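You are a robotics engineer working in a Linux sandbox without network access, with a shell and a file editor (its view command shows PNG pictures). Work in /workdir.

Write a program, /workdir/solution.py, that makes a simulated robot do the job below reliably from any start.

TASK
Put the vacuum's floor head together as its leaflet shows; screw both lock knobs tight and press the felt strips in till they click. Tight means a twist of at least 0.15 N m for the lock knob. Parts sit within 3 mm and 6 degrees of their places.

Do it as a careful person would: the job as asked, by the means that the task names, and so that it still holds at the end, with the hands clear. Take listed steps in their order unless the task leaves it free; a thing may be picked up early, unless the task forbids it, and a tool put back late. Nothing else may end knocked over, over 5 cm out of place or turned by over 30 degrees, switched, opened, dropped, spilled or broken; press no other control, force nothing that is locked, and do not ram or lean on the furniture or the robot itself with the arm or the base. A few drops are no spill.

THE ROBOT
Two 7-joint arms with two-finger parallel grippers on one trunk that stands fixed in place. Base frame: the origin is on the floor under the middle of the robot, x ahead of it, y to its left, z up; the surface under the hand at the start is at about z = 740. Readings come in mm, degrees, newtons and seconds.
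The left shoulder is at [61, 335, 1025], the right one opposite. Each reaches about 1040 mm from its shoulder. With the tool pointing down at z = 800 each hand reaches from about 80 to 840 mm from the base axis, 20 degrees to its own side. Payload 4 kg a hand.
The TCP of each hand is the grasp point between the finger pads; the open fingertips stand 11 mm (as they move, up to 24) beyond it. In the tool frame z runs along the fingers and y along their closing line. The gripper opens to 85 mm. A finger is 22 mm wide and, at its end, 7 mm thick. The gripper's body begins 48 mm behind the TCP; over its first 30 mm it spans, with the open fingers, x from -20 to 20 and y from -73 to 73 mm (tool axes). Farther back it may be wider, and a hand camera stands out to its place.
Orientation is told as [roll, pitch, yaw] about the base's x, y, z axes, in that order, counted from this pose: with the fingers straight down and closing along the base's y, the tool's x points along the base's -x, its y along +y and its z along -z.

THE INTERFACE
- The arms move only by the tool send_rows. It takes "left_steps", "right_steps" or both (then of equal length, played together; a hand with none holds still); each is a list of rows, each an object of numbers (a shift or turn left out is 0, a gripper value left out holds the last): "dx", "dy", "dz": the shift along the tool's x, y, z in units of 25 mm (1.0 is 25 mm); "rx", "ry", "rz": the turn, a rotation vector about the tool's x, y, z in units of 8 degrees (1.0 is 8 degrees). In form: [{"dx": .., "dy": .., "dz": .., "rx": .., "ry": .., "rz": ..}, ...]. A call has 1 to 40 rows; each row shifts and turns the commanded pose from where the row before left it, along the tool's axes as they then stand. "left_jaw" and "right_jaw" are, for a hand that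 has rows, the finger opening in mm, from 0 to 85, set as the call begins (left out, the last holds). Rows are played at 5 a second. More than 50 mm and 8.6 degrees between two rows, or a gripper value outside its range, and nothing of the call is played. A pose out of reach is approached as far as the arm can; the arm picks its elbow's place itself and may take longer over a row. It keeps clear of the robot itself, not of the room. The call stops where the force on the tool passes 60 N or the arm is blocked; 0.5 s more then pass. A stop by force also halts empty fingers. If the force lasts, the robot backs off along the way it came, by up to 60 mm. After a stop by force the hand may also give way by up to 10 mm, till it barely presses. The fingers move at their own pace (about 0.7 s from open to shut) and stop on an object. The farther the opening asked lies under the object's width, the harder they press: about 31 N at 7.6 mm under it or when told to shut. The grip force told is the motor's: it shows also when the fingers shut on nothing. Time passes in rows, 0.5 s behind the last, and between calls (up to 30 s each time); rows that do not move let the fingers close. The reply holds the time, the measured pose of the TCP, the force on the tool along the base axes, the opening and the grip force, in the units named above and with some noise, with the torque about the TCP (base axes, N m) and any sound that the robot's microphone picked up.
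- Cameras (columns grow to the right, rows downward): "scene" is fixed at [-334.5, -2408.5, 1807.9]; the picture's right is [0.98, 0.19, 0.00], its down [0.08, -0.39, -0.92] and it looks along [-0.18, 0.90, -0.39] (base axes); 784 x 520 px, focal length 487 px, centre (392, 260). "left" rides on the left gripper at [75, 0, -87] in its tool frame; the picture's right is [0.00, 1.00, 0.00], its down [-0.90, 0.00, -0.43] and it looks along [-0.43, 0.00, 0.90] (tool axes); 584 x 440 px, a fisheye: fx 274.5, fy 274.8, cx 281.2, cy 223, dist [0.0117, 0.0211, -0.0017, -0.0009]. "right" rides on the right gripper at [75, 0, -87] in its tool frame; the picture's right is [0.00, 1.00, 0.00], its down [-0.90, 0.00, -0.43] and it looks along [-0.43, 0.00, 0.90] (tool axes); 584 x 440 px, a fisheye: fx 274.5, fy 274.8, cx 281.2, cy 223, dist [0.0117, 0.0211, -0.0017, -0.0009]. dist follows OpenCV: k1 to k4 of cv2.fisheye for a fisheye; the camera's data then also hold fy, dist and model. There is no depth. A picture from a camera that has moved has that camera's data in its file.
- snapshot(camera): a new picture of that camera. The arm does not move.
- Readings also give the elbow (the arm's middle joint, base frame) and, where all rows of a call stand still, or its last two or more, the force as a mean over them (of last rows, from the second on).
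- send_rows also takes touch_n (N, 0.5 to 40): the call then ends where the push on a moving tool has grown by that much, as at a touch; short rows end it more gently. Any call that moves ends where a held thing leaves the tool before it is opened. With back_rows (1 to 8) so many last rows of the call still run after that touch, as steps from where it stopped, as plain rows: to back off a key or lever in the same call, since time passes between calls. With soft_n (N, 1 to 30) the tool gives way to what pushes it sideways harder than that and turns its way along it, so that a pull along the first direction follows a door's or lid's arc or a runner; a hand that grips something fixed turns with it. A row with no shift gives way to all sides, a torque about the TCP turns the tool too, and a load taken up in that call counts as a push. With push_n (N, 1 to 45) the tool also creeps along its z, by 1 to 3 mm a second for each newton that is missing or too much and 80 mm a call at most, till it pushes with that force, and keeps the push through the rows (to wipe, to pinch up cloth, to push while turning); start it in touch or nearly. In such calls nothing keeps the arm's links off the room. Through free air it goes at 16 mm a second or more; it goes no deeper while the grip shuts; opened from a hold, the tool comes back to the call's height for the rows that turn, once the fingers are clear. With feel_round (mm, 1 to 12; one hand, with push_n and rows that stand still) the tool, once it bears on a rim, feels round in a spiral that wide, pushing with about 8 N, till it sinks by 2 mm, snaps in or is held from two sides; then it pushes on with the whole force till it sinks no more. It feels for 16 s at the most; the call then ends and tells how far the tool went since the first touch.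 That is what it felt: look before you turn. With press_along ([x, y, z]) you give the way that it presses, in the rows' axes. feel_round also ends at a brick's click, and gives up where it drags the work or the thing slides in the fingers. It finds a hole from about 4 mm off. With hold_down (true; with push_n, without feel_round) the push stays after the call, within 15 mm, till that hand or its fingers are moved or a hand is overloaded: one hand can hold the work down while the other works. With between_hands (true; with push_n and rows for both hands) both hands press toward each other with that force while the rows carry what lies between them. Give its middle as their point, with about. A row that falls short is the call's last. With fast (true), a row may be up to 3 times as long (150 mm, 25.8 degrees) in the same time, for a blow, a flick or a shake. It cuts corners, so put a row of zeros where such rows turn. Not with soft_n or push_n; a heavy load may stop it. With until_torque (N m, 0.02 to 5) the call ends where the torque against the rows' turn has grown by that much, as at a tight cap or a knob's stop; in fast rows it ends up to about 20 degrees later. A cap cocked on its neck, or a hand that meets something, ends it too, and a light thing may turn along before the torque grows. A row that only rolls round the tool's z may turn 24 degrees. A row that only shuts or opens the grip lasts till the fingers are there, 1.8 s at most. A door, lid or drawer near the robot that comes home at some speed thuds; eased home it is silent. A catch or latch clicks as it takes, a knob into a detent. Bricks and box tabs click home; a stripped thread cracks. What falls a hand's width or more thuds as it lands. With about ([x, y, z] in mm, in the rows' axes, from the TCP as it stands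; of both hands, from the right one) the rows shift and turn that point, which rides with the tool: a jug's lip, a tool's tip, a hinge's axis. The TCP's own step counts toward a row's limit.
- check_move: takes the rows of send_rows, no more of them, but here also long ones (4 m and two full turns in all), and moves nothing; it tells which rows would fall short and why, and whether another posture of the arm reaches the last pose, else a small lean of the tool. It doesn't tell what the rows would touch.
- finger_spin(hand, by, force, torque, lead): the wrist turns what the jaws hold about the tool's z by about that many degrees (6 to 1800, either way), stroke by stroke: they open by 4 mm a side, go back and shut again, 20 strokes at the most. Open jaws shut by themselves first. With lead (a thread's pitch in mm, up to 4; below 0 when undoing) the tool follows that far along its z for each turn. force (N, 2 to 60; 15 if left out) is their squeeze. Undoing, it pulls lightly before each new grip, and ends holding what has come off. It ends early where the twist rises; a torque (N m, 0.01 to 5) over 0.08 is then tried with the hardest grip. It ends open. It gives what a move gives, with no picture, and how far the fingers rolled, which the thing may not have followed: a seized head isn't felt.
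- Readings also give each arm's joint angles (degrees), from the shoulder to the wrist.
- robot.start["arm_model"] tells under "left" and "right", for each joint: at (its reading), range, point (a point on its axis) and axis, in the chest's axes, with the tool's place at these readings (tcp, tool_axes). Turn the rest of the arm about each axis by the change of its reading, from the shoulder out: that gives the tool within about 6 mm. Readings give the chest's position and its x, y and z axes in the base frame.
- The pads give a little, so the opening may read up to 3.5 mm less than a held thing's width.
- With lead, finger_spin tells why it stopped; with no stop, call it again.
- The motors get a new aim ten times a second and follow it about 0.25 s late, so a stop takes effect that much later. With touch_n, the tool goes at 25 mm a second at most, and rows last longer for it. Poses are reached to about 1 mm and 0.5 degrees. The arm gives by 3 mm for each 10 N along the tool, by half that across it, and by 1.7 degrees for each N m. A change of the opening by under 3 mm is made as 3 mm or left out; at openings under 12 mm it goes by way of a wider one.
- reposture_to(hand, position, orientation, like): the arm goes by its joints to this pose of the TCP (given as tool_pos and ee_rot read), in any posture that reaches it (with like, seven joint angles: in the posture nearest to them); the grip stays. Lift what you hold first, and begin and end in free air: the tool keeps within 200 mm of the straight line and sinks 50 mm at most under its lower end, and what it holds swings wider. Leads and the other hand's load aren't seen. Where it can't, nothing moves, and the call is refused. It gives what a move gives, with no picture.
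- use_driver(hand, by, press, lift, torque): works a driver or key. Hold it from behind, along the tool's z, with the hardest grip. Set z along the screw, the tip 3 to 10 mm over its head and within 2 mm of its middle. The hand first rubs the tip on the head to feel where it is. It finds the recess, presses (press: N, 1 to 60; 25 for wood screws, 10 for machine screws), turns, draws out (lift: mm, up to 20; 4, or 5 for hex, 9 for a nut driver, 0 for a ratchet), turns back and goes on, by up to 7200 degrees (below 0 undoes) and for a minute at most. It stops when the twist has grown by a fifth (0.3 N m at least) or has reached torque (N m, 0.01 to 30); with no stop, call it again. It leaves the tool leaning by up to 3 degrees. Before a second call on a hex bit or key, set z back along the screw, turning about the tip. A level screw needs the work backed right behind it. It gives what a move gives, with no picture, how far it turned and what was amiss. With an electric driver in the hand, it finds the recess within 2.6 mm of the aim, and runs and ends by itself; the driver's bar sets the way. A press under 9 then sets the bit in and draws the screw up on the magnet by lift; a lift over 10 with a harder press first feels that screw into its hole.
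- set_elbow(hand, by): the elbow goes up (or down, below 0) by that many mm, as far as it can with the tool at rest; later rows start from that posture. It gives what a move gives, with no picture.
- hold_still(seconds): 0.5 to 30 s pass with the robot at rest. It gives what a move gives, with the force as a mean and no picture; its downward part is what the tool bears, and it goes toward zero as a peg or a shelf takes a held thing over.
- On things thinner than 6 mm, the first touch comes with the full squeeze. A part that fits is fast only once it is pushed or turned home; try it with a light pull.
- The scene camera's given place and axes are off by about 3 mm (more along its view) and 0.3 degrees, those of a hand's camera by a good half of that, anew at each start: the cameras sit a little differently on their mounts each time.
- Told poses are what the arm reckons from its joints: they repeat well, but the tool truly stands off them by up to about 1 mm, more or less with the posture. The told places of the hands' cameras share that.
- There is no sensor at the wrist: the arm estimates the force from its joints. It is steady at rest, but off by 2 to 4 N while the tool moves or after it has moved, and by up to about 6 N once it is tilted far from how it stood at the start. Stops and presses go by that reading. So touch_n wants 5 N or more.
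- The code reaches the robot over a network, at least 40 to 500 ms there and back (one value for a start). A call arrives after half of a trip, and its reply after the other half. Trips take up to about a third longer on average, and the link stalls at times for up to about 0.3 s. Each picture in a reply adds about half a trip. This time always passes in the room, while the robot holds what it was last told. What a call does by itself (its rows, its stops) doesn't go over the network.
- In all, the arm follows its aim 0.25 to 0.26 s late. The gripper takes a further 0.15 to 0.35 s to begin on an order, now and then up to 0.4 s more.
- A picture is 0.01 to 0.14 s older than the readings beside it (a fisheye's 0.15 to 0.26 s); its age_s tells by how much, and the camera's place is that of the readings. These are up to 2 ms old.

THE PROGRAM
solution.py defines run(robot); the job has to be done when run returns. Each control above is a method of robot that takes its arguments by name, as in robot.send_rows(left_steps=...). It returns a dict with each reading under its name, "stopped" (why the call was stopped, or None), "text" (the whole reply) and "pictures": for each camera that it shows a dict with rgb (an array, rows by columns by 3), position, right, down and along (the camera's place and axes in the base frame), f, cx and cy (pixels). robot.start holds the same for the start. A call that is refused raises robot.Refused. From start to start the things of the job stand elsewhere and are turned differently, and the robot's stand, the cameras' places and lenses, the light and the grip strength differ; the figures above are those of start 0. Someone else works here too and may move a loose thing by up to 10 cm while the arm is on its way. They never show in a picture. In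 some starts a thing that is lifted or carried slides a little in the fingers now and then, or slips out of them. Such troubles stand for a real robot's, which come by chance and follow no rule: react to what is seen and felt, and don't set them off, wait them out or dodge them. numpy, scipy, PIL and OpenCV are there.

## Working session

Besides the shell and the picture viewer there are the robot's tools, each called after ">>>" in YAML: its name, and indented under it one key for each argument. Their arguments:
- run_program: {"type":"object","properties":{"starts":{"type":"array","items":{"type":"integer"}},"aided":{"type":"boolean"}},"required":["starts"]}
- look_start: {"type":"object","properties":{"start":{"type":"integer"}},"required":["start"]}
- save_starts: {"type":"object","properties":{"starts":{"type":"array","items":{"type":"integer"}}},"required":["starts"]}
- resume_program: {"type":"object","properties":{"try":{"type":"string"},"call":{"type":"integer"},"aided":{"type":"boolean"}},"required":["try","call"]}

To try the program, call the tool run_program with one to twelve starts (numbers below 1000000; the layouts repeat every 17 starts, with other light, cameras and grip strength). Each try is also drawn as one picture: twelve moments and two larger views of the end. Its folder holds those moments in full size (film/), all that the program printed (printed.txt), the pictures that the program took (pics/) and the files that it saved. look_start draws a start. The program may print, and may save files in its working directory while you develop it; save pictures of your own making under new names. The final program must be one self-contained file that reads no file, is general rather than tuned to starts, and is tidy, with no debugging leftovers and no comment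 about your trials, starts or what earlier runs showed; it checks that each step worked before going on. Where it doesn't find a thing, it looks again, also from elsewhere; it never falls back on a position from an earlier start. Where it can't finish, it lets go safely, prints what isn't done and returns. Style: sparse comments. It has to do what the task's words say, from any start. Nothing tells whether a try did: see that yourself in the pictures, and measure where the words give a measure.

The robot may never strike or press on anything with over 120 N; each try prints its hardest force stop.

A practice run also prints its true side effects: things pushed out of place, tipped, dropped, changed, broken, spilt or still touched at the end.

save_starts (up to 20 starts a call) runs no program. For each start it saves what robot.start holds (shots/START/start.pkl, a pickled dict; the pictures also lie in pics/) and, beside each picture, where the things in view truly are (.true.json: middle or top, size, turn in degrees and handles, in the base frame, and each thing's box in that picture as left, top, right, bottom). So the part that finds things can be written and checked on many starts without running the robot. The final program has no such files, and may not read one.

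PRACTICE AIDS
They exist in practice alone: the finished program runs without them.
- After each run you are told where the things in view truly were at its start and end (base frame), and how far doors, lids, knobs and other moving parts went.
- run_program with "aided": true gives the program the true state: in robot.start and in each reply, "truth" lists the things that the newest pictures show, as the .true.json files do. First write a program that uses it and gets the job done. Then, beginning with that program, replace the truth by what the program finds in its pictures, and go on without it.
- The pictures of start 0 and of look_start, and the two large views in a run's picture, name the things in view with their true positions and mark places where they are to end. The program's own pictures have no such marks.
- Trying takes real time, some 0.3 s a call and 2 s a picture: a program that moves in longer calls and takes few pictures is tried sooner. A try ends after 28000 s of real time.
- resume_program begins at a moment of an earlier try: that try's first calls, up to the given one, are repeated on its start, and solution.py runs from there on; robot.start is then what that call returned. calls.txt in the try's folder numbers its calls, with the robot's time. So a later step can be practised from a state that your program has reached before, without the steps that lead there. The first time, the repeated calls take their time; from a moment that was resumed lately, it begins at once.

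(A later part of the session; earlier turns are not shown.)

```bash
cd /workdir/dev; cat src/30_view.py src/40_find.py
```

```text
# Pictures

SHADES = np.float32((np.arange(256) / 128 + 0.03) ** 0.65 * 160)


def tints(rgb):
    """Per pixel: red over green, blue over green and brightness, as logarithms."""
    v = np.log(cv2.GaussianBlur(rgb.astype(np.float32), (0, 0), 0.7) + 6)
    return np.dstack([v[..., 0] - v[..., 1], v[..., 2] - v[..., 1], v.max(2)])


def wood_tint(rgb):
    """The board's tint in a picture: it tells the camera's colour cast and exposure."""
    v = tints(rgb)[::3, ::3].reshape(-1, 3)
    v = v[v[:, 2] > 4.3]
    tint = np.array([0.19, -0.33, 5.1])
    for reach in (0.14, 0.1, 0.07, 0.07):
        near = v[norm(v[:, :2] - tint[:2], axis=1) < reach]
        if len(near) > 100:
            tint = np.median(near, axis=0)
    return tint


def likelihood(v, mixture):
    total = np.float32(1e-5)
    for weight, *values in mixture:
        whiten = np.zeros((3, 3), np.float32)
        whiten[np.tril_indices(3)] = values[3:]
        w = cv2.transform(v, np.c_[whiten.T, -whiten.T @ values[:3]])
        total = total + weight * np.prod(np.diag(whiten)) * np.exp(cv2.transform(w * w, np.full((1, 3), -0.5)))
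    return total


def lookup(image, uv):
    uv = uv.astype(np.float32)
    return cv2.remap(image, uv[..., 0], uv[..., 1], cv2.INTER_LINEAR, borderMode=cv2.BORDER_REPLICATE)


def camera_pose(picture):
    axes = np.stack([picture['right'], picture['down'], picture['along']], 1)
    return frame(Rotation.from_matrix(axes).as_matrix(), picture['position'])


class View:
    """A hand camera's picture, with the poses of camera and tool."""

    def __init__(self, picture, told, tool, gap, mount, wood):
        self.rgb, self.told, self.tool, self.gap, self.wood = picture['rgb'], told, tool, gap, wood
        self.set_mount(mount)
        self.focal = np.float32([picture['f'], picture['fy']])
        self.centre = np.float32([picture['cx'], picture['cy']]) - 0.5
        self.dist = np.float32(picture['dist'])
        self.open = self._unobstructed()
        self._odds = {}

    @property
    def shades(self):
        return cv2.LUT(self.rgb, SHADES)

    def set_mount(self, mount):
        self.pose = self.told @ mount
        self.eye = self.pose[:3, 3]

    def _stretch(self, theta):
        t, k = theta * theta, self.dist
        return 1 + t * (k[0] + t * (k[1] + t * (k[2] + t * k[3])))

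    def project(self, points):
        p = np.float32(np.asarray(points) - self.eye) @ np.float32(self.pose[:3, :3])
        r = np.hypot(p[..., 0], p[..., 1]) + 1e-9
        theta = np.minimum(np.arctan2(r, p[..., 2]), 1.5)
        return self.centre + self.focal * p[..., :2] * (theta * self._stretch(theta) / r)[..., None]

    def rays(self, uv):
        q = (np.asarray(uv) - self.centre) / self.focal
        r = norm(q, axis=-1, keepdims=True) + 1e-9
        theta = r
        for _ in range(5):
            theta = r / self._stretch(theta)
        return np.concatenate([q / r * np.sin(theta), np.cos(theta)], -1) @ self.pose[:3, :3].T

    @cached_property
    def coarse_rays(self):
        """The rays of every second pixel, in the camera's axes."""
        uv = np.dstack(np.meshgrid(*(np.arange(0, n, 2) for n in self.open.shape[::-1])))
        return np.float32(self.rays(uv) @ self.pose[:3, :3])

    def at_height(self, uv, z):
        rays = self.rays(uv)
        return self.eye + rays * (z - self.eye[2]) / np.minimum(rays[..., 2:], -0.05)

    def over_table(self, uv, board):
        """Do the rays of these pixels meet the table, and not pass its front edge?"""
        return apply(inv(board), self.at_height(uv, board[2, 3] + TABLE.hi[2]))[:, 0] > TABLE.lo[0] + 6

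    def _unobstructed(self):
        mask = np.zeros(self.rgb.shape[:2], np.uint8)
        cv2.circle(mask, tuple(int(c) for c in self.centre), 288, 1, -1)
        mask[:4], mask[-4:], mask[:, :4], mask[:, -4:] = 0, 0, 0, 0
        hand = gripper(round(self.gap))
        corners = np.array(list(itertools.product((-1, 0, 1), repeat=3)))
        for middle, half in zip(hand.middles[3:], hand.halves[3:]):
            uv = self.project(apply(self.tool, middle + corners * (half + 0.4)))
            cv2.fillConvexPoly(mask, cv2.convexHull(np.round(uv).astype(np.int32)), 0)
        mask[int(self.project(apply(self.tool, (0, 0, -42)))[1]):] = 0
        return mask

    def pixels(self, uv):
        height, width = self.open.shape
        return (np.clip(uv[..., 1] + 0.5, 0, height - 1).astype(int),
                np.clip(uv[..., 0] + 0.5, 0, width - 1).astype(int))

    def shows(self, points):
        return self.open[self.pixels(self.project(points))] > 0

    def hidden(self, points, bodies):
        out = np.zeros(len(points), bool)
        for shape, pose in bodies:
            back = inv(pose)
            eye, local = apply(back, self.eye), apply(back, points)
            near = norm(np.cross(unit(local - eye), shape.middle - eye), axis=1) < shape.radius
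            if near.any():
                out[near] |= shape.hides(eye, local[near])
        return out

    def edges(self, body, others=()):
        """The body's visible edge points: place, pixel, normal in the picture and px per mm across the edge."""
        points, ways = body.shape.edges(apply(inv(body.pose), self.eye))
        points, ways = apply(body.pose, points), ways @ body.pose[:3, :3].T
        across = np.cross(unit(points - self.eye), ways)
        keep = (norm(across, axis=1) > 0.2) & self.shows(points) & ~self.hidden(points, others)
        points, ways, across = points[keep], ways[keep], across[keep]
        uv = self.project(points)
        normals = unit(self.project(points + 0.1 * ways) - uv)[:, ::-1] * (1, -1)
        gain = ((self.project(points + 0.1 * unit(across)) - uv) * normals).sum(1) * 10
        return points, uv, normals, unit(across) * gain[:, None], norm(across, axis=1)

    def edge_offsets(self, uv, normals, spread):
        """Distance to the likeliest edge in the picture along each normal, and how clear that edge is."""
        reach = max(2.0, 2.5 * spread)
        steps = np.arange(-reach - 1, reach + 1.01, 0.5)
        line = uv[:, None] + steps[:, None] * normals[:, None]
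        beside = normals[:, None, ::-1] * (1.5, -1.5)
        profile = sum(np.split(lookup(self.shades, np.vstack([line - beside, line, line + beside])), 3)) / 3
        slope = norm(profile[:, 2:] - profile[:, :-2], axis=2)
        inner, steps = slope[:, 1:-1], steps[2:-2]
        peaks = (inner >= slope[:, 2:]) & (inner > slope[:, :-2])
        merit = peaks * np.minimum(inner, 25) * np.exp(-0.5 * (steps / spread / 1.5) ** 2)
        rows, best = np.arange(len(uv)), merit.argmax(1)
        a, b, c = (slope[rows, best + k] for k in range(3))
        clear = (merit.max(1) > 0) * np.clip((b - 3) / 10, 0, 1)
        return np.where(clear > 0, steps[best] + 0.25 * (a - c) / np.minimum(a - 2 * b + c, -1e-6), 0), clear

    @cached_property
    def grain(self):
        """Per pixel, the edges nearby as a complex number: their clearness, at twice their angle."""
        smooth = cv2.GaussianBlur(self.shades, (0, 0), 0.8)
        way = cv2.Sobel(smooth, -1, 0, 1, scale=1 / 8) - 1j * cv2.Sobel(smooth, -1, 1, 0, scale=1 / 8)
        way = (way * way).sum(2).astype(np.complex64)
        size = np.sqrt(np.abs(way)) + 1e-3
        way *= np.clip((size - 1) / 4, 0, 1) / size / cv2.dilate(size, np.ones((3, 3))) * self.open
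        return cv2.GaussianBlur(way.real, (0, 0), 1) + 1j * cv2.GaussianBlur(way.imag, (0, 0), 1)

    def odds(self, name):
        """Per pixel, from -1 to 1: is it this colour rather than another?"""
        if not self._odds:
            v = (tints(self.rgb) - self.wood).astype(np.float32)
            fits = {colour: likelihood(v, mixture) for colour, mixture in COLOURS.items()}
            for colour, own in fits.items():
                alike = {c for group in ALIKE if colour in group for c in group} | {colour}
                rival = np.max([f for c, f in fits.items() if c not in alike | BLENDS], axis=0)
                self._odds[colour] = (np.tanh(np.log(own / (rival + 0.01)) / 3) * self.open * 127).astype(np.int8)
        return self._odds[name] / np.float32(127)


def edge_terms(view, body, others, spread):
    """What a picture says about a body: points, px per mm, misses in px, weights and the share borne out."""
    points, uv, normals, gain, length = view.edges(body, others)
    if len(points) < 4:
        return points, gain, length * 0, length * 0, np.zeros(2)
    offsets, clear = view.edge_offsets(uv, normals, spread)
    weights = length * clear / (1 + (offsets / spread / 0.7) ** 2) * min(0.7, 150 / len(points)) / spread ** 2
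    return points, gain, offsets, weights, np.array([length @ (clear * np.exp(-0.8 * offsets ** 2)), length.sum()])


def levers(points, gain, about):
    """Pixels per mm and per degree of a motion in the frame `about`."""
    axes = about[:3, :3]
    return np.c_[gain @ axes, np.cross(points - about[:3, 3], gain) @ axes * np.pi / 180]


def fit(body, views, others=(), slack=(5, 5, 5, 10, 10, 10), spreads=(3, 2, 1.4, 1, 0.8), about=None, start=None):
    """Moves the body until its edges lie on the pictures' edges.

    slack says how far it may be from the given pose, in the frame `about`. Returns the pose and the share of
    its edges that the pictures bear out.
    """
    shape, given = body
    about = given @ shift(*shape.middle) if about is None else about
    prior = 1 / np.square(slack, dtype=float)
    v = np.zeros(6) if start is None else untwist(inv(about) @ start @ inv(given) @ about)
    pose, borne = about @ twist(v) @ inv(about) @ given, np.ones(2)
    for spread in spreads:
        matrix, vector, borne = np.diag(prior), -prior * v, np.array([0, 1e-6])
        for view in views:
            points, gain, offsets, weights, share = edge_terms(view, Body(shape, pose), others, spread)
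            rows = levers(points, gain, about @ shift(*v[:3]))
            matrix += rows.T @ (rows * weights[:, None])
            vector += rows.T @ (weights * offsets)
            borne += share
        step = np.linalg.solve(matrix, vector)
        v = np.r_[v[:3] + step[:3], untwist(turn(step[3:], 1) @ turn(v[3:], 1))[3:]]
        pose = about @ twist(v) @ inv(about) @ given
    return pose, borne[0] / borne[1]


def calibrate(views, shell, height_slack=5):
    """Finds the shell's pose together with how the camera truly sits on the hand."""
    slack = np.r_[20, 20, height_slack, 0.15, 0.15, 10, 2, 2, 2, 0.2, 0.2, 0.2,
                  np.tile(np.repeat([0.25, 0.05], 3), len(views))]
    prior, v = 1 / slack ** 2, np.zeros(len(slack))
    for spread in (5, 4, 4, 3, 3, 2.5, 2.5, 2, 2, 1.5, 1.5, 1.2, 1, 0.8, 0.8):
        matrix, vector, borne = np.diag(prior), -prior * v, np.array([0, 1e-6])
        pose = shell @ twist(v[:6])
        for k, view in enumerate(views):
            own = slice(12 + 6 * k, 18 + 6 * k)
            view.set_mount(twist(v[6:12] + v[own]))
            points, gain, offsets, weights, share = edge_terms(view, Body(SHELL, pose), (), spread)
            rows = np.zeros((len(points), len(v)))
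            rows[:, :6] = levers(points, gain, pose)
            rows[:, 6:12] = rows[:, own] = -levers(points, gain, view.pose)
            matrix += rows.T @ (rows * weights[:, None])
            vector += rows.T @ (weights * offsets)
            borne += share
        v += np.linalg.solve(matrix, vector)
    return shell @ twist(v[:6]), twist(v[6:12]), borne[0] / borne[1]


# Finding things

EDGE_WORTH = 12
FACES = np.vstack([np.eye(3), 1e-4 - np.eye(3)])


def twists(vs):
    poses = np.tile(np.eye(4), (len(vs), 1, 1))
    poses[:, :3, :3], poses[:, :3, 3] = Rotation.from_rotvec(vs[:, 3:], degrees=True).as_matrix(), vs[:, :3]
    return poses


class Evidence:
    """The colour maps of a shape round a place, with what other bodies hide there blanked out."""

    def __init__(self, shape, place, views, others, board=None, reach=15):
        self.shape, self.others, self.views, self.maps = shape, others, [], []
        self.names, self.index = np.unique(shape.skin_sample[3], return_inverse=True)
        for view in views:
            uv = np.dstack(np.meshgrid(*(np.arange(0, n, 2) for n in view.open.shape[::-1])))
            sight = place - view.eye
            rays = view.coarse_rays @ view.pose[:3, :3].T
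            near = (rays @ unit(sight) > np.cos(np.arctan((shape.radius + reach) / norm(sight))))
            near &= view.open[::2, ::2] > 0
            if near.sum() < 20:
                continue
            near[near] = ~view.hidden(view.at_height(uv[near], place[2]), others)
            if board is not None:
                near[near] = view.over_table(uv[near], board)
            near = cv2.erode(cv2.resize(near.astype(np.uint8), view.open.shape[::-1]), np.ones((2, 2)))
            self.views.append(view)
            self.maps.append(np.array([view.odds(name) * near for name in self.names], np.float16))

    def match(self, poses):
        """For each pose: a score from colours and edges, the share of right colours, and the area in view."""
        if len(poses) > 200:
            return in_chunks(self.match, poses, 200)
        points, normals, areas, _, seen = self.shape.skin_sample
        creases, ways, lengths = self.shape.edge_sample
        world = np.float32(apply(poses, np.vstack([points, creases, creases + ways])))
        colour, edges, whole = np.zeros(len(poses)), np.zeros(len(poses)), np.full(len(poses), 1e-6)
        for view, maps in zip(self.views, self.maps):
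            eye = np.einsum('nij,ni->nj', poses[:, :3, :3], view.eye - poses[:, :3, 3])
            side = ((eye - self.shape.middle) @ DIRECTIONS.T).argmax(1)
            sight = np.float32(eye[:, None] - points)
            weight = np.maximum((sight * normals).sum(2), 0) / norm(sight, axis=2) ** 3 * areas * seen[side]
            weight *= view.focal[0] ** 2
            on_skin, on_edge, ahead = np.split(view.project(world), [len(points), len(points) + len(creases)], 1)
            values = np.float32(maps[(self.index, *view.pixels(on_skin))])
            colour += (weight * values).sum(1)
            whole += (weight * (values != 0)).sum(1)
            way = (ahead - on_edge) @ np.array([1, -1j], np.complex64)
            along = (view.grain[view.pixels(on_edge)] * way * way).real / (np.abs(way) + 1e-6)
            edges += ((along - 0.25 * np.abs(way)) * lengths[side]).sum(1)
        return colour + EDGE_WORTH * edges, colour / whole, whole

    def middle(self, place):
        """Where the rays through the middle of the colour patch meet."""
        guess = place
        for _ in range(4):
            matrix = np.diag([1e-3, 1e-3, 0.15])
            vector = matrix @ guess
            for view, maps in zip(self.views, self.maps):
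                rows, columns = np.nonzero(maps[list(self.names).index(self.shape.solids[0].colour)] > 0.3)
                rays = view.rays(np.c_[columns, rows])
                rays = rays[norm(np.cross(rays, place - view.eye), axis=1) < self.shape.radius]
                if len(rays) > 10:
                    across = np.eye(3) - np.outer(*[unit(rays.mean(0))] * 2)
                    matrix, vector = matrix + across, vector + across @ view.eye
            place = np.linalg.solve(matrix, vector)
        return place

    def sift(self, pose, slack, about=None, rounds=7):
        """Improves the pose by drawing poses round it and keeping the best."""
        about = shift(*apply(pose, self.shape.middle)) if about is None else about
        rng, mean, root = np.random.default_rng(0), np.zeros(6), np.diag(np.array(slack, float))
        for _ in range(rounds):
            vs = mean + rng.standard_normal((70, 6)) @ root.T
            score, _, whole = self.match(about @ twists(vs) @ inv(about) @ pose)
            best = vs[np.argsort(0.002 * whole.mean() * ((vs / slack) ** 2).sum(1) - score)[:12]]
            root = np.linalg.cholesky(0.7 * (best - mean).T @ (best - mean) / 12 + 0.15 * root @ root.T)
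            mean = best.mean(0)
        return about @ twist(mean) @ inv(about) @ pose


Finding = namedtuple('Finding', 'pose colour edges score')


def finding(evidence, pose, slack, about=None):
    """Refines a pose by colours, then by edges."""
    about = shift(*apply(pose, evidence.shape.middle)) if about is None else about
    pose, support = fit(Body(evidence.shape, pose), evidence.views, evidence.others, slack, (2, 1.4, 1, 0.8, 0.8),
                        about, evidence.sift(pose, slack, about))
    (score,), (colour,), _ = evidence.match(pose[None])
    return Finding(pose, colour, support, score)


def distinct(shape, poses, scores, count):
    """The best few poses that are unlike each other."""
    chosen = []
    for k in np.argsort(-scores):
        if all(np.hypot(*apart(shape, poses[k], other) * (4, 1)) > 28 for other in chosen):
            chosen.append(poses[k])
            if len(chosen) == count:
                break
    return chosen


def small_findings(shape, place, views, others, board, floor):
    """Poses of a small thing near the place, flat on each of its sides or tilted any way."""
    middle = Evidence(shape, place, views, others, board).middle(place)
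    evidence, found = Evidence(shape, middle, views, others, board), []
    tilted = [(DIRECTIONS[:30], False, 8), (DIRECTIONS[30::2], False, 6)]
    for ups, flat, count in [([up], True, 3) for up in FACES] + tilted:
        poses = np.array([shift(*centre) @ turn(Z, yaw) @ swing(up, Z) @ shift(*-shape.middle)
                          for up in ups for yaw in range(0, 360, 15) for centre in (middle, place)[:1 + flat]])
        if flat:
            poses[:, 2, 3] += floor(place) - apply(poses, shape.skin)[:, :, 2].min(1)
        slack = (4, 4, 0.6, 0.3, 0.3, 10) if flat else (4, 4, 4, 12, 12, 12)
        found += [finding(evidence, pose, slack) for pose in distinct(shape, poses, evidence.match(poses)[0], count)]
    return evidence, found


def large_findings(shape, place, views, others, board):
    """Poses of a large thing that lies roughly level, with its middle up to a hand's width from the place."""
    evidence = Evidence(shape, np.r_[place[:2], board[2, 3] + 30], views, others, board, reach=120)
    turns = np.array([turn(Z, yaw) @ shift(*-shape.middle) for yaw in range(0, 360, 12)])
    poses = np.concatenate([shift(place[0] + x, place[1] + y, board[2, 3] + z) @ turns for x, y, z in itertools.product(
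        range(-108, 109, 24), range(-108, 109, 24), (15, 45))])
    rough = [evidence.sift(pose, (14, 14, 12, 7, 7, 6), rounds=10)
             for pose in distinct(shape, poses, evidence.match(poses)[0], 6)]
    if shape is BRUSH:
        rough += [pose @ shift(y=6) @ turn(Z, 180) @ shift(y=-6) for pose in rough]
    return evidence, [finding(evidence, pose, (4, 4, 4, 2.5, 2.5, 2)) for pose in rough]


def search(shape, place, views, others, board, floor):
    """The best pose of a thing that lies near the place. floor gives the height under points."""
    if shape.large:
        evidence, found = large_findings(shape, place, views, others, board)
    else:
        evidence, found = small_findings(shape, place, views, others, board, floor)
    most = max(max(f.score for f in found), 1)
    supports = others + [Body(BOARD, board), Body(TABLE, board)]

    def merit(f):
        skin = apply(f.pose, (BRISTLES if shape is BRUSH else shape).skin_sample[0])
        afloat = abs(min(support.distance(apply(inv(pose), skin)).min() for support, pose in supports))
        return (0.7 * f.score / most + 1.2 * f.edges + 0.04 * (abs(f.pose[2, :3]).max() > 0.9995)
                + 0.08 * (upright(shape, f.pose)[2, 2] > 0.55) - 0.02 * min(max(afloat - 2, 0), 8))

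    return refine(evidence, max(found, key=merit).pose)


def top_side(pose):
    """The axis of a pose that points most upward."""
    return max(FACES, key=lambda way: pose[2, :3] @ way)


def refine(evidence, pose):
    """Fits a thing anew near a known pose; what is nearly level is taken to lie level."""
    shape = evidence.shape
    pose = upright(shape, pose)
    up = pose[:3, :3] @ top_side(pose)
    if angle(up, Z) < (1.5 if shape.large else 7):
        middle = shift(*apply(pose, shape.middle))
        found = finding(evidence, middle @ swing(up, Z) @ inv(middle) @ pose, (2, 2, 0.5, 0.2, 0.2, 4))
    else:
        found = finding(evidence, pose, (2, 2, 2, *[2 if shape.large else 5] * 3))
    return found._replace(pose=upright(shape, found.pose))


def best_views(place, views, count):
    """Near views of a place, from different sides."""
    views, chosen = [v for v in views if v.shows(place + 12 * np.vstack([np.eye(3), -np.eye(3)])).all()], []
    while views and len(chosen) < count:
        chosen.append(min(views, key=lambda v: norm(v.eye - place) * (1 + angle(v.eye - place, Z) ** 2 / 6000) * (
            1 + sum(max(0, 1 - angle(v.eye - place, c.eye - place) / 25) for c in chosen))))
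        views.remove(chosen[-1])
    return chosen


def twins(shape):
    """The turns that leave a shape looking the same, besides spinning a round one."""
    half_turns = {MOTOR: [Y], BLOCK: [Z], FELT: [Z], KNOB: [X], IDLER: [Z], ROLLER: [Z], WHEEL: [Z]}.get(shape, [])
    return [np.eye(4)] + [shift(*shape.middle) @ turn(axis, 180) @ shift(*-shape.middle) for axis in half_turns]


SPIN_AXIS = {KNOB: Z, IDLER: Y, ROLLER: Y, WHEEL: Y, BRUSH: Y}


def has_axle(shape):
    return SPIN_AXIS.get(shape) is Y


def nearest_twin(shape, pose, other):
    """The pose that looks the same and is turned least from the other one."""
    poses = [pose @ twin for twin in twins(shape)]
    if shape in SPIN_AXIS:
        axis = SPIN_AXIS[shape]
        poses = [frame((swing(other[:3, :3] @ axis, p[:3, :3] @ axis) @ other)[:3, :3], p[:3, 3]) for p in poses]
    return max(poses, key=lambda p: np.trace(p[:3, :3].T @ other[:3, :3]))


def upright(shape, pose):
    pose = max((pose @ twin for twin in twins(shape)), key=lambda p: p[2, 2] + 1e-3 * p[1, 1])
    if has_axle(shape):
        pose = nearest_twin(shape, pose, turn(Z, heading(pose[:3, 1]) - 90))
    return pose


def apart(shape, a, b):
    """Distance and angle between two poses of a shape."""
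    a = nearest_twin(shape, a, b)
    return np.array([norm(apply(a, shape.middle) - apply(b, shape.middle)), norm(untwist(inv(a) @ b)[3:])])


def spots(shape, views, others, grids, count, board=None):
    """The places on level grids, one over another, where the pictures agree most on a patch of the shape's colours."""
    points, colours = grids.reshape(-1, 3), ('steel', 'grey', 'brass') if shape is MOTOR else [shape.solids[0].colour]
    total, seen = np.zeros(len(points)), 0.7
    for view in views:
        uv, open_ = view.project(points), view.shows(points) & (norm(points - view.eye, axis=1) < 430)
        open_[open_] = ~view.hidden(points[open_], others)
        if board is not None:
            open_ &= view.over_table(uv, board)
        odds = np.max([view.odds(colour) for colour in colours], axis=0)
        total = total + open_ * (odds[view.pixels(uv)] + 1) / 2
        seen = seen + open_
    cell = norm((grids[0, 0, 1] - grids[0, 0, 0])[:2])
    patches = np.array([cv2.GaussianBlur(share, (0, 0), 5 / cell) - cv2.GaussianBlur(share, (0, 0), shape.radius / cell)
                        for share in np.float32(total / seen).reshape(grids.shape[:3])])
    patch, layer = patches.max(0), patches.argmax(0)
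    peaks = np.argwhere((patch == cv2.dilate(patch, np.ones((7, 7)))) & (patch > 0.06))
    return [grids[layer[i, j], i, j] for i, j in sorted(peaks, key=lambda p: -patch[tuple(p)])[:count]]
```

```bash
cd /workdir/dev; cat src/50_arm.py src/60_grips.py
```

```text
# The arms

STILL = {'dx': 0.0}
KNOB_PITCH = 1.0
STICTION = np.repeat([0.7, 0.15], 3)
MOST_LAG = np.array([2, 2, 1.5, 0.7, 0.7, 0.7])
ELBOW_UP = [-50, 10, 0, 105, 0, 65, 0]


def close_to(a, b, mm=10, degrees=2.5):
    miss = untwist(inv(a) @ b)
    return norm(miss[:3]) < mm and norm(miss[3:]) < degrees


def between(a, b, step):
    """Poses along the straight line from a to b."""
    offset, rotation = b[:3, 3] - a[:3, 3], untwist(b @ inv(a))[3:]
    n = int(np.ceil(max(norm(offset) / step, norm(rotation) / 8, 1e-3)))
    return [shift(*offset * k / n) @ turned(a, turn(rotation, k / n)) for k in range(1, n + 1)]


class Arm:
    def __init__(self, robot, side):
        self.robot, self.side = robot, side
        self.out = 1 if side == 'left' else -1
        self.home = tool_pose((280, self.out * 600, 1030), self.out * 230)
        start = robot.start
        model = start['arm_model'][side]
        joints = np.array(model['point']) @ np.array(start['chest axes']) + start['chest position']
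        self.shoulder = joints[1]
        self.upper, self.fore = norm(joints[3] - joints[1]), norm(joints[5] - joints[3])
        self.hand = norm(np.subtract(model['tcp'], model['point'][5]))
        self.mount, self.offset, self.clicked = np.eye(4), np.zeros(3), False
        self.wood = wood_tint(start['pictures'][side]['rgb'])
        self.read(start)
        self.aim, self.lag = self.pose, np.zeros(6)
        self.camera = inv(self.pose) @ camera_pose(start['pictures'][side])
        self.first_view = self.view(start)

    def read(self, reply):
        roll, pitch, yaw = reply[self.side + '_ee_rot']
        position = reply[self.side + '_tool_pos'] + self.offset
        self.pose = shift(*position) @ turn(Z, yaw) @ turn(Y, pitch) @ turn(X, roll) @ DOWN
        self.gap = reply[self.side + '_finger_gap']
        self.squeeze = reply[self.side + '_finger_force']
        self.joints = np.array(reply[self.side + '_joint angles'], float)
        self.clicked |= re.search('heard:.*(snap|click)', reply['text']) is not None
        return reply

    def wrist(self, tools):
        """Stretch of the arm (1 is straight), bend and roll of the wrist, with the elbow up."""
        line = tools[..., :3, 3] - self.hand * tools[..., :3, 2] - self.shoulder
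        length = norm(line, axis=-1, keepdims=True).clip(150, self.upper + self.fore - 0.01)
        way = unit(line)
        up = unit(Z - way * way[..., 2:])
        along = (self.upper ** 2 - self.fore ** 2 + length ** 2) / (2 * length)
        rise = np.sqrt(np.maximum(self.upper ** 2 - along ** 2, 0))
        elbow = along * way + rise * unit(up + 0.2 * self.out * np.cross(up, way))
        forearm = np.einsum('...i,...ij->...j', unit(line - elbow), tools[..., :3, :3])
        return norm(line, axis=-1) / (self.upper + self.fore), angle(forearm, Z), -heading(forearm.T)

    def strain(self, tools):
        """Grows toward the limits of the arm; below 1 the pose is within them."""
        stretch, bend, roll = self.wrist(tools)
        wrist = tools[..., :3, 3] - self.hand * tools[..., :3, 2]
        own = np.array([tools[..., :3, 3], wrist, 0.8 * wrist + 0.2 * self.shoulder])[..., None, :2]
        other = np.linspace(self.shoulder, self.home[:3, 3], 4)[:, :2] * (1, -1)
        ahead, room = own[:2, ..., 0, 0].min(0), norm(own - other, axis=-1).min((0, -1))
        return np.max([(stretch - 0.89) / 0.1, (0.52 - stretch) / 0.15, (bend - 92) / 18, (35 - bend) / 22,
                       (abs(roll) - 125) / 38, (270 - ahead) / 130, (400 - room) / 160], axis=0).clip(0)

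    def eased(self, tool):
        """The pose, leaning toward the shoulder as much as it takes to reach it."""
        axis = unit(np.cross(tool[:3, 3] - self.shoulder, Z))
        for lean in range(0, 40, 3):
            leaning = turned(tool, turn(axis, lean))
            if self.wrist(leaning)[0] < 0.985:
                break
        return leaning

    def rows(self, poses):
        steps = [untwist(inv(a) @ b) / (25, 25, 25, 8, 8, 8) for a, b in zip([self.aim] + poses, poses)]
        return [dict(zip(('dx', 'dy', 'dz', 'rx', 'ry', 'rz'), map(float, step))) for step in steps]

    def send(self, rows, jaw=None, **options):
        if jaw is not None:
            options[self.side + '_jaw'] = float(np.clip(jaw, 0, 85))
        try:
            return self.read(self.robot.send_rows(**{self.side + '_steps': rows}, **options))
        except self.robot.Refused as refusal:
            raise Trouble(f'a move was refused: {refusal}') from None

    def play(self, poses, jaw=None, **options):
        """Runs through the poses, a row each. Returns why it stopped early, if it did."""
        for first in range(0, len(poses), 40):
            start, some = self.aim, poses[first:first + 40]
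            stopped = self.send(self.rows(some), jaw, **options)['stopped']
            self.aim = some[-1]
            way, rotation = (self.aim - start)[:3, 3], untwist(self.aim @ inv(start))[3:]
            if stopped:
                share = way @ (self.pose - start)[:3, 3] / (way @ way + 1e-6)
                self.aim = shift(*way * share) @ turned(start, turn(rotation, np.clip(share, 0, 1)))
            if not close_to(self.aim, self.pose, 5 + norm(way) / 100) or 'measured one' in (stopped or ''):
                self.aim, stopped = self.pose, stopped or 'it fell short'
            if stopped:
                return stopped
        return None

    def move(self, goal, step=20, jaw=None, **options):
        return self.play(between(self.aim, goal, step), jaw, **options)

    def route(self, a, b, step, wound):
        """Poses from a to b, rolling the way round that the last joint allows; wound is about its angle at a."""
        (yaw_a, lean_a), (yaw_b, lean_b) = yaw_and_lean(a), yaw_and_lean(b)
        roll = self.wrist(a)[2]
        roll += 360 * round((wound - roll) / 360)

        def poses(by):
            n = int(np.ceil(max(norm(b[:3, 3] - a[:3, 3]) / step, np.hypot(by, norm(lean_b - lean_a)) / 7.5, 1)))
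            return [tool_pose(a[:3, 3] + (b - a)[:3, 3] * t, yaw_a + by * t, lean_a + (lean_b - lean_a) * t)
                    for t in np.arange(1, n + 1) / n]

        def final_roll(path):
            return abs(np.unwrap([roll] + [self.wrist(p)[2] for p in path], period=360)[-1])

        return min((poses(wrap(yaw_b - yaw_a) + k) for k in (0, -360, 360)), key=final_roll)

    def legs(self, stops, step=35):
        """The way through (pose, height) stops: each time up to that height, across and down. Height 0: straight."""
        legs, here, wound = [], self.aim, self.out * self.joints[6]
        for goal, height in stops:
            if height and not close_to(here, shift(z=(here - goal)[2, 3]) @ goal, 4):
                over = [self.eased(shift(z=max(0, height - p[2, 3])) @ p) for p in (here, goal)]
                legs += [between(here, over[0], 25), self.route(*over, step, wound)]
                here, wound = over[1], self.wrist(goal)[2]
            legs.append(between(here, goal, 20))
            here = goal
        return legs

    def in_reach(self, stops):
        legs = self.legs(stops)
        every = 1 + sum(map(len, legs)) // (40 - len(legs))
        rows = self.rows([pose for leg in legs for pose in leg[(len(leg) - 1) % every::every]])
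        try:
            return 'fall short' not in self.robot.check_move(**{self.side + '_steps': rows})['text']
        except self.robot.Refused:
            return True

    def can_follow(self, stops):
        """Can the arm go through the stops? If not from here, an empty hand tries from its usual posture."""
        if self.in_reach(stops):
            return True
        if close_to(self.aim, self.home) or (self.squeeze > 5 and self.gap > 3):
            return False
        self.park()
        return self.in_reach(stops)

    def follow(self, goal, height, jaw=None, step=35):
        stopped = self.play(sum(self.legs([(goal, height)], step), []) + [goal], jaw)
        # Rows add up in the robot, so what is missed beyond stiction is drift in the reckoned aim.
        miss = untwist(inv(self.aim) @ self.pose)
        self.aim, self.lag = self.aim @ twist(miss - miss.clip(-STICTION, STICTION)), np.zeros(6)
        return stopped

    def travel(self, goal, height, jaw=None, step=35):
        if not self.can_follow([(goal, height)]):
            raise OutOfReach(f'the {self.side} hand cannot get there')
        stopped = self.follow(goal, height, jaw, step)
        if stopped == 'it fell short' and close_to(self.aim, goal, 15, 10):
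            stopped = self.move(goal)
        if stopped:
            raise Trouble(f'the {self.side} hand did not get there: {stopped}')

    def park(self):
        """Takes the hand up and out to its side, and the arm into its usual posture."""
        for _ in range(3):
            if not close_to(self.aim, self.home):
                self.follow(self.home, 930)
        usual = close_to(self.aim, self.home) and self.joints[5] > 0 and abs(self.joints[2]) < 70
        if not usual and self.pose[2, 3] > 930 and self.reposture():
            self.follow(self.home, 930)
        if not close_to(self.aim, self.home, 80, 90):
            raise Trouble(f'the {self.side} hand does not come clear')

    def reposture(self):
        places = (280, 600, 1030), (480, 380, 1080), (450, 650, 1000)
        for yaw, (x, y, z) in itertools.product((230, 150, 300), places):
            with suppress(self.robot.Refused):
                self.read(self.robot.reposture_to(hand=self.side, position=[x, self.out * y, z],
                                                  orientation=[0, 0, wrap(self.out * yaw)], like=ELBOW_UP))
                self.aim = self.pose
                return True
        return False

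    def close_in(self, poses, step=8, **options):
        """Goes through the poses one by one, making up at each for the miss at the last."""
        for pose in poses:
            stopped = self.move(pose @ twist(self.lag), step, **options)
            if stopped:
                return stopped
            self.lag = np.clip(self.lag + 0.7 * untwist(inv(self.pose) @ pose), -MOST_LAG, MOST_LAG)
        return None

    def jaws(self, opening):
        self.send([STILL] * 5, opening)

    def holds(self, width, askew=False):
        return -3.5 < self.gap - width < (9 if askew else 2) and self.squeeze > 5

    def spin(self, degrees, torque):
        try:
            reply = self.read(self.robot.finger_spin(hand=self.side, by=degrees, torque=torque,
                                                     lead=KNOB_PITCH if degrees > 0 else -KNOB_PITCH))
        except self.robot.Refused as refusal:
            raise Trouble(f'the wrist cannot turn here: {refusal}') from None
        self.aim = self.pose
        return reply.get('fingers rolled', 0), reply['stopped'] or ''

    def view(self, reply):
        picture = reply['pictures'][self.side]
        told = shift(*self.offset) @ camera_pose(picture)
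        return View(picture, told, told @ inv(self.camera), self.gap, self.mount, self.wood)

    def look(self):
        self.read(self.robot.hold_still(seconds=1.0))
        return self.view(self.robot.snapshot(camera=self.side))

    def viewpoint(self, target, roll, distance, slant=20, lean=(0, 0)):
        """A pose from which the camera sees the target, with about this roll of the wrist."""
        spot = self.camera[:3, 3] + distance * np.array([-np.sin(np.radians(slant)), 0, np.cos(np.radians(slant))])
        outward = target - self.shoulder
        tool = tool_pose(target, heading(outward) + 180 - roll) @ turn(X, lean[0]) @ turn(Y, lean[1])
        axis = unit(np.cross(outward, Z))
        poses = [turned(tool, turn(axis, extra)) @ shift(*-spot) for extra in (0, 5, -5, 10, -10, 16, -16, 22, 28, 35)]
        return next((p for p in poses if self.strain(p) < 0.9), min(poses, key=self.strain))


# Grips

Grip = namedtuple('Grip', 'axis width point depth cost feel', defaults=[0])
GRIPS = {
    THROAT: [Grip(Y, 37.8, (10, 0, 22), 5, 0), Grip(Z, 34.8, (12, 0, 17.4), 5, 0.5),
             Grip(X, 47.8, (0, 0, 17.4), 5, 2)],
    MOTOR: [Grip(X, 25.4, (0, 0, 11), 3, 0), Grip(Z, 19.6, (0, 0, 10), 4, 0.5), Grip(Y, 54.8, (0, -7.8, 10), 4, 2)],
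    BLOCK: [Grip(X, 22, (0, y, 31), 3.5, 0) for y in (-2.5, -0.5, 0.5, 2.5)] + [
        Grip(X, 22, (0, 0, 21), 3, 0.2), Grip(Y, 12, (0, 0, 21), 5, 0.2), Grip(Z, 34.9, (0, 0, 17.5), 3, 1)],
    IDLER: [Grip(Y, 5.8, (-6, 0, 0), -4.8, 0, 1.2), Grip(X, 23.5, (0, 0, 0), 3, 0.5)],
    BRUSH: [Grip(X, 34, (0, 0, 0), 7, 0)],
    WHEEL: [Grip(Y, 13.8, (0, 0, 0), -8, 0), Grip(X, 47.6, (0, 0, 0), 4, 0.5)],
    ROLLER: [Grip(Y, 19.8, (0, 0, 0), -4.5, 0, 1.6), Grip(X, 19.6, (0, 0, 0), 4, 0.5)],
    PLATE: [Grip(X, 7.6, (17, 0, 9), 4, 0)],
    KNOB: [Grip(X, 25.4, (0, 0, 6.5), 4, 0), Grip(Z, 11.6, (0, 0, 5.9), 3, 1)],
    FELT: [Grip(X, 11.7, (0, 0, 6), 3, 0), Grip(Y, 59.7, (0, 0, 4.7), 3, 0.5), Grip(Z, 9.5, (0, 0, 4.7), 3, 0.5)],
}
LEANS = [0, 5, -5, 10, -10, 16, -16, 23, -23] + list(range(30, 331, 15))
Hold = namedtuple('Hold', 'tool width cost feel square')
Plan = namedtuple('Plan', 'arm hold opening pick target cost')


@lru_cache(maxsize=None)
def holds(shape):
    """The ways to hold a shape by two of its faces, as poses of the tool in its frame."""
    found = []
    for grip, lean, short in itertools.product(GRIPS[shape], LEANS, (0, 1.5, 3, 4.5, 6, 8, 10)):
        if (lean and grip.axis is SPIN_AXIS.get(shape)) or (short > 6 and lean < 30):
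            continue
        along, tip = apply(turn(grip.axis, lean), X if grip.axis is Z else -Z), tip_depth(grip.width)
        axes = np.c_[np.cross(grip.axis, along), grip.axis, along]
        tool = frame(axes, grip.point + (grip.depth - short - tip) * along)
        skin = apply(inv(tool), shape.skin)
        pressed = ((abs(skin[:, 0]) < 11) & (skin[:, 2] < tip) & (abs(shape.normals @ grip.axis) > 0.85)
                   & (abs(abs(skin[:, 1]) - grip.width / 2) < (5 if shape is BRUSH else 1.5)))
        area = min(shape.areas[pressed & (side * skin[:, 1] > 0)].sum() for side in (-1, 1))
        if area > 25 and gripper(round(grip.width + 3)).distance(apply(inv(tool), shape.surface)).min() > 0.8:
            cost = grip.cost + 0.12 * short + 20 / area
            found += [Hold(tool @ turn(Z, flip), grip.width, cost, grip.feel, True) for flip in (0, 180)]
    return found


def pinches(arms, body, others):
    """The best ways to pinch a thing as it lies, whatever side or corner the fingers meet."""
    shape, pose = body
    surface, middle, options = (BRISTLES if shape is BRUSH else shape).surface, apply(pose, shape.middle), []
    leans = [Z * 0] + [apply(turn(Z, way), lean * X) for lean in (10, 22, 36) for way in range(0, 360, 45)]
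    for yaw, lean in itertools.product(range(0, 180, 10), leans):
        tool = tool_pose(middle, yaw, lean)
        strain = min(arm.strain(tool @ turn(Z, flip)) for arm in arms for flip in (0, 180))
        if strain > 0.95:
            continue
        points = apply(inv(tool) @ pose, surface)
        for aside, depth in itertools.product((0, 4, -4, 8, -8, 13, -13), (4, 1, -2, -5, -9)):
            beyond = np.maximum(abs(points[:, 0] - aside) - 11, points[:, 2] - depth)
            between_pads = points[beyond < 0]
            if len(between_pads) < 10:
                continue
            y = between_pads[:, 1]
            a, b = between_pads[y < y.min() + 1].mean(0), between_pads[y > y.max() - 1].mean(0)
            width, askew = np.ptp(y), angle(b - a, Y)
            taper = np.ptp(points[beyond < 2.5, 1]) - width
            if 4 < width < 70 and askew < 35 and taper < 2.5:
                cost = askew / 20 + taper + norm((a + b)[::2]) / 20 + (4 - depth + abs(aside)) / 10
                options.append((cost + norm(lean) / 15 + 1.5 * strain ** 2, cost, width,
                                tool @ shift(aside, y.min() + width / 2, depth - tip_depth(width))))
    free = ((cost, width, tool) for _, cost, width, tool in sorted(options, key=lambda option: option[0])
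            if clearance(tool, width + 3.5, others) > 0.6)
    return [Hold(inv(pose) @ tool @ turn(Z, flip), width, cost, 0, False)
            for cost, width, tool in itertools.islice(free, 60) for flip in (0, 180)]


def variants(shape, pose):
    """The poses in which a shape looks the same as in this one, and a small cost for each."""
    spins = range(0, 360, 15) if shape in SPIN_AXIS else [0]
    options = [(pose @ twin @ turn(SPIN_AXIS.get(shape, Z), spin), (k > 0) + (spin > 0))
               for k, twin in enumerate(twins(shape)) for spin in spins]
    poses, changes = map(np.array, zip(*options))
    return poses, changes * (0.6 if has_axle(shape) else 0)


def tilt(tools):
    return angle(tools[..., :3, 2], -Z)


def clearance(tool, gap, bodies):
    """How near the hand comes to any of the bodies, in mm, up to 10."""
    hand, least = gripper(round(gap)), 10
    for shape, pose in bodies:
        relative = inv(tool) @ pose
        if least > 0 and hand.distance(apply(relative, [shape.middle]))[0] < shape.radius + least:
            points = apply(relative, shape.surface)
            points = points[((points > hand.lo - least) & (points < hand.hi + least)).all(1)]
            least = min(least, shape.distance(apply(inv(relative), hand.corners)).min(),
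                        hand.distance(points).min(initial=10))
    return least


def crowding(room):
    return np.inf if room < 0.6 else 1.5 / room


def best_opening(tool, hold, body, others):
    """The cost and the width of the opening with which the fingers best come down round a thing."""
    best = np.inf, 0
    for extra in (6,) if hold.feel else (3.5, 6, 10, 16, 24):
        opening = min(hold.width + extra, 85)
        room = clearance(tool, opening, others)
        if room < 0.6:
            break
        best = min(best, (crowding(min(room, clearance(tool, opening, [body]) + 1)) + 0.4 * (extra < 6), opening))
    return best


def best_plan(arm_costs, body, ways, targets, target_costs, others, shunned, steepest, skews=(0,)):
    """The best of the ways to hold a thing, to take it and set it down at one of the targets; or None.

    shunned lists arms, poses of their tools and what it costs to come near these again; an infinite cost holds
    for any roll of the tool.
    """
    sources, source_costs = variants(body.shape, body.pose)

    def ranked(arm, tools, costs):
        strain, steep = arm.strain(tools), tilt(tools)
        costs = costs + 1.5 * strain ** 2 + steep / 25 + (steep / 40) ** 2
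        costs[(strain >= 1) | (steep >= steepest)] = np.inf
        for who, pose, cost in shunned:
            alike = (tools[:, :3, :3] * pose[:3, :3]).sum(1) > 0.96
            near = (who is arm) & (norm((tools - pose)[:, :3, 3], axis=1) < 50)
            costs[near & alike[:, 2] & (alike[:, 0] | np.isinf(cost))] += cost
        return [(costs[k], tools[k], k) for k in np.argsort(costs)[:5] if np.isfinite(costs[k])]

    options = []
    for hold in ways:
        tip = shift(z=tip_depth(hold.width) - 5)
        picks = np.concatenate([sources @ hold.tool @ tip @ turn(X, skew) @ inv(tip) for skew in skews])
        pick_costs = np.concatenate([source_costs + (skew / 12) ** 2 for skew in skews])
        if not hold.square:
            picks, pick_costs = picks[:1], pick_costs[:1]
        if tilt(picks).min() < steepest and tilt(targets @ hold.tool).min() < steepest:
            for arm, arm_cost in arm_costs.items():
                ends = ranked(arm, picks, pick_costs + arm_cost), ranked(arm, targets @ hold.tool, target_costs)
                if all(ends):
                    options.append((hold.cost + ends[0][0][0] + ends[1][0][0], arm, hold, *ends))
    best, least, openings = None, np.inf, {}

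    def pick_option(hold, cost, tool, k):
        if (id(hold), k) not in openings:
            openings[id(hold), k] = best_opening(tool, hold, body, others)
        return cost + openings[id(hold), k][0], openings[id(hold), k][1], tool

    for bound, arm, hold, picks, places in sorted(options, key=lambda option: option[0]):
        if bound + 0.6 > least:
            break
        pick_cost, opening, pick = min((pick_option(hold, *pick) for pick in picks), key=lambda option: option[0])
        if hold.cost + pick_cost + places[0][0] < least:
            place_cost, k = min((cost + crowding(clearance(tool, hold.width + 4, others)), k)
                                for cost, tool, k in places)
            if hold.cost + pick_cost + place_cost < least:
                least = hold.cost + pick_cost + place_cost
                best = Plan(arm, hold, opening, pick, targets[k], least)
    return best
```

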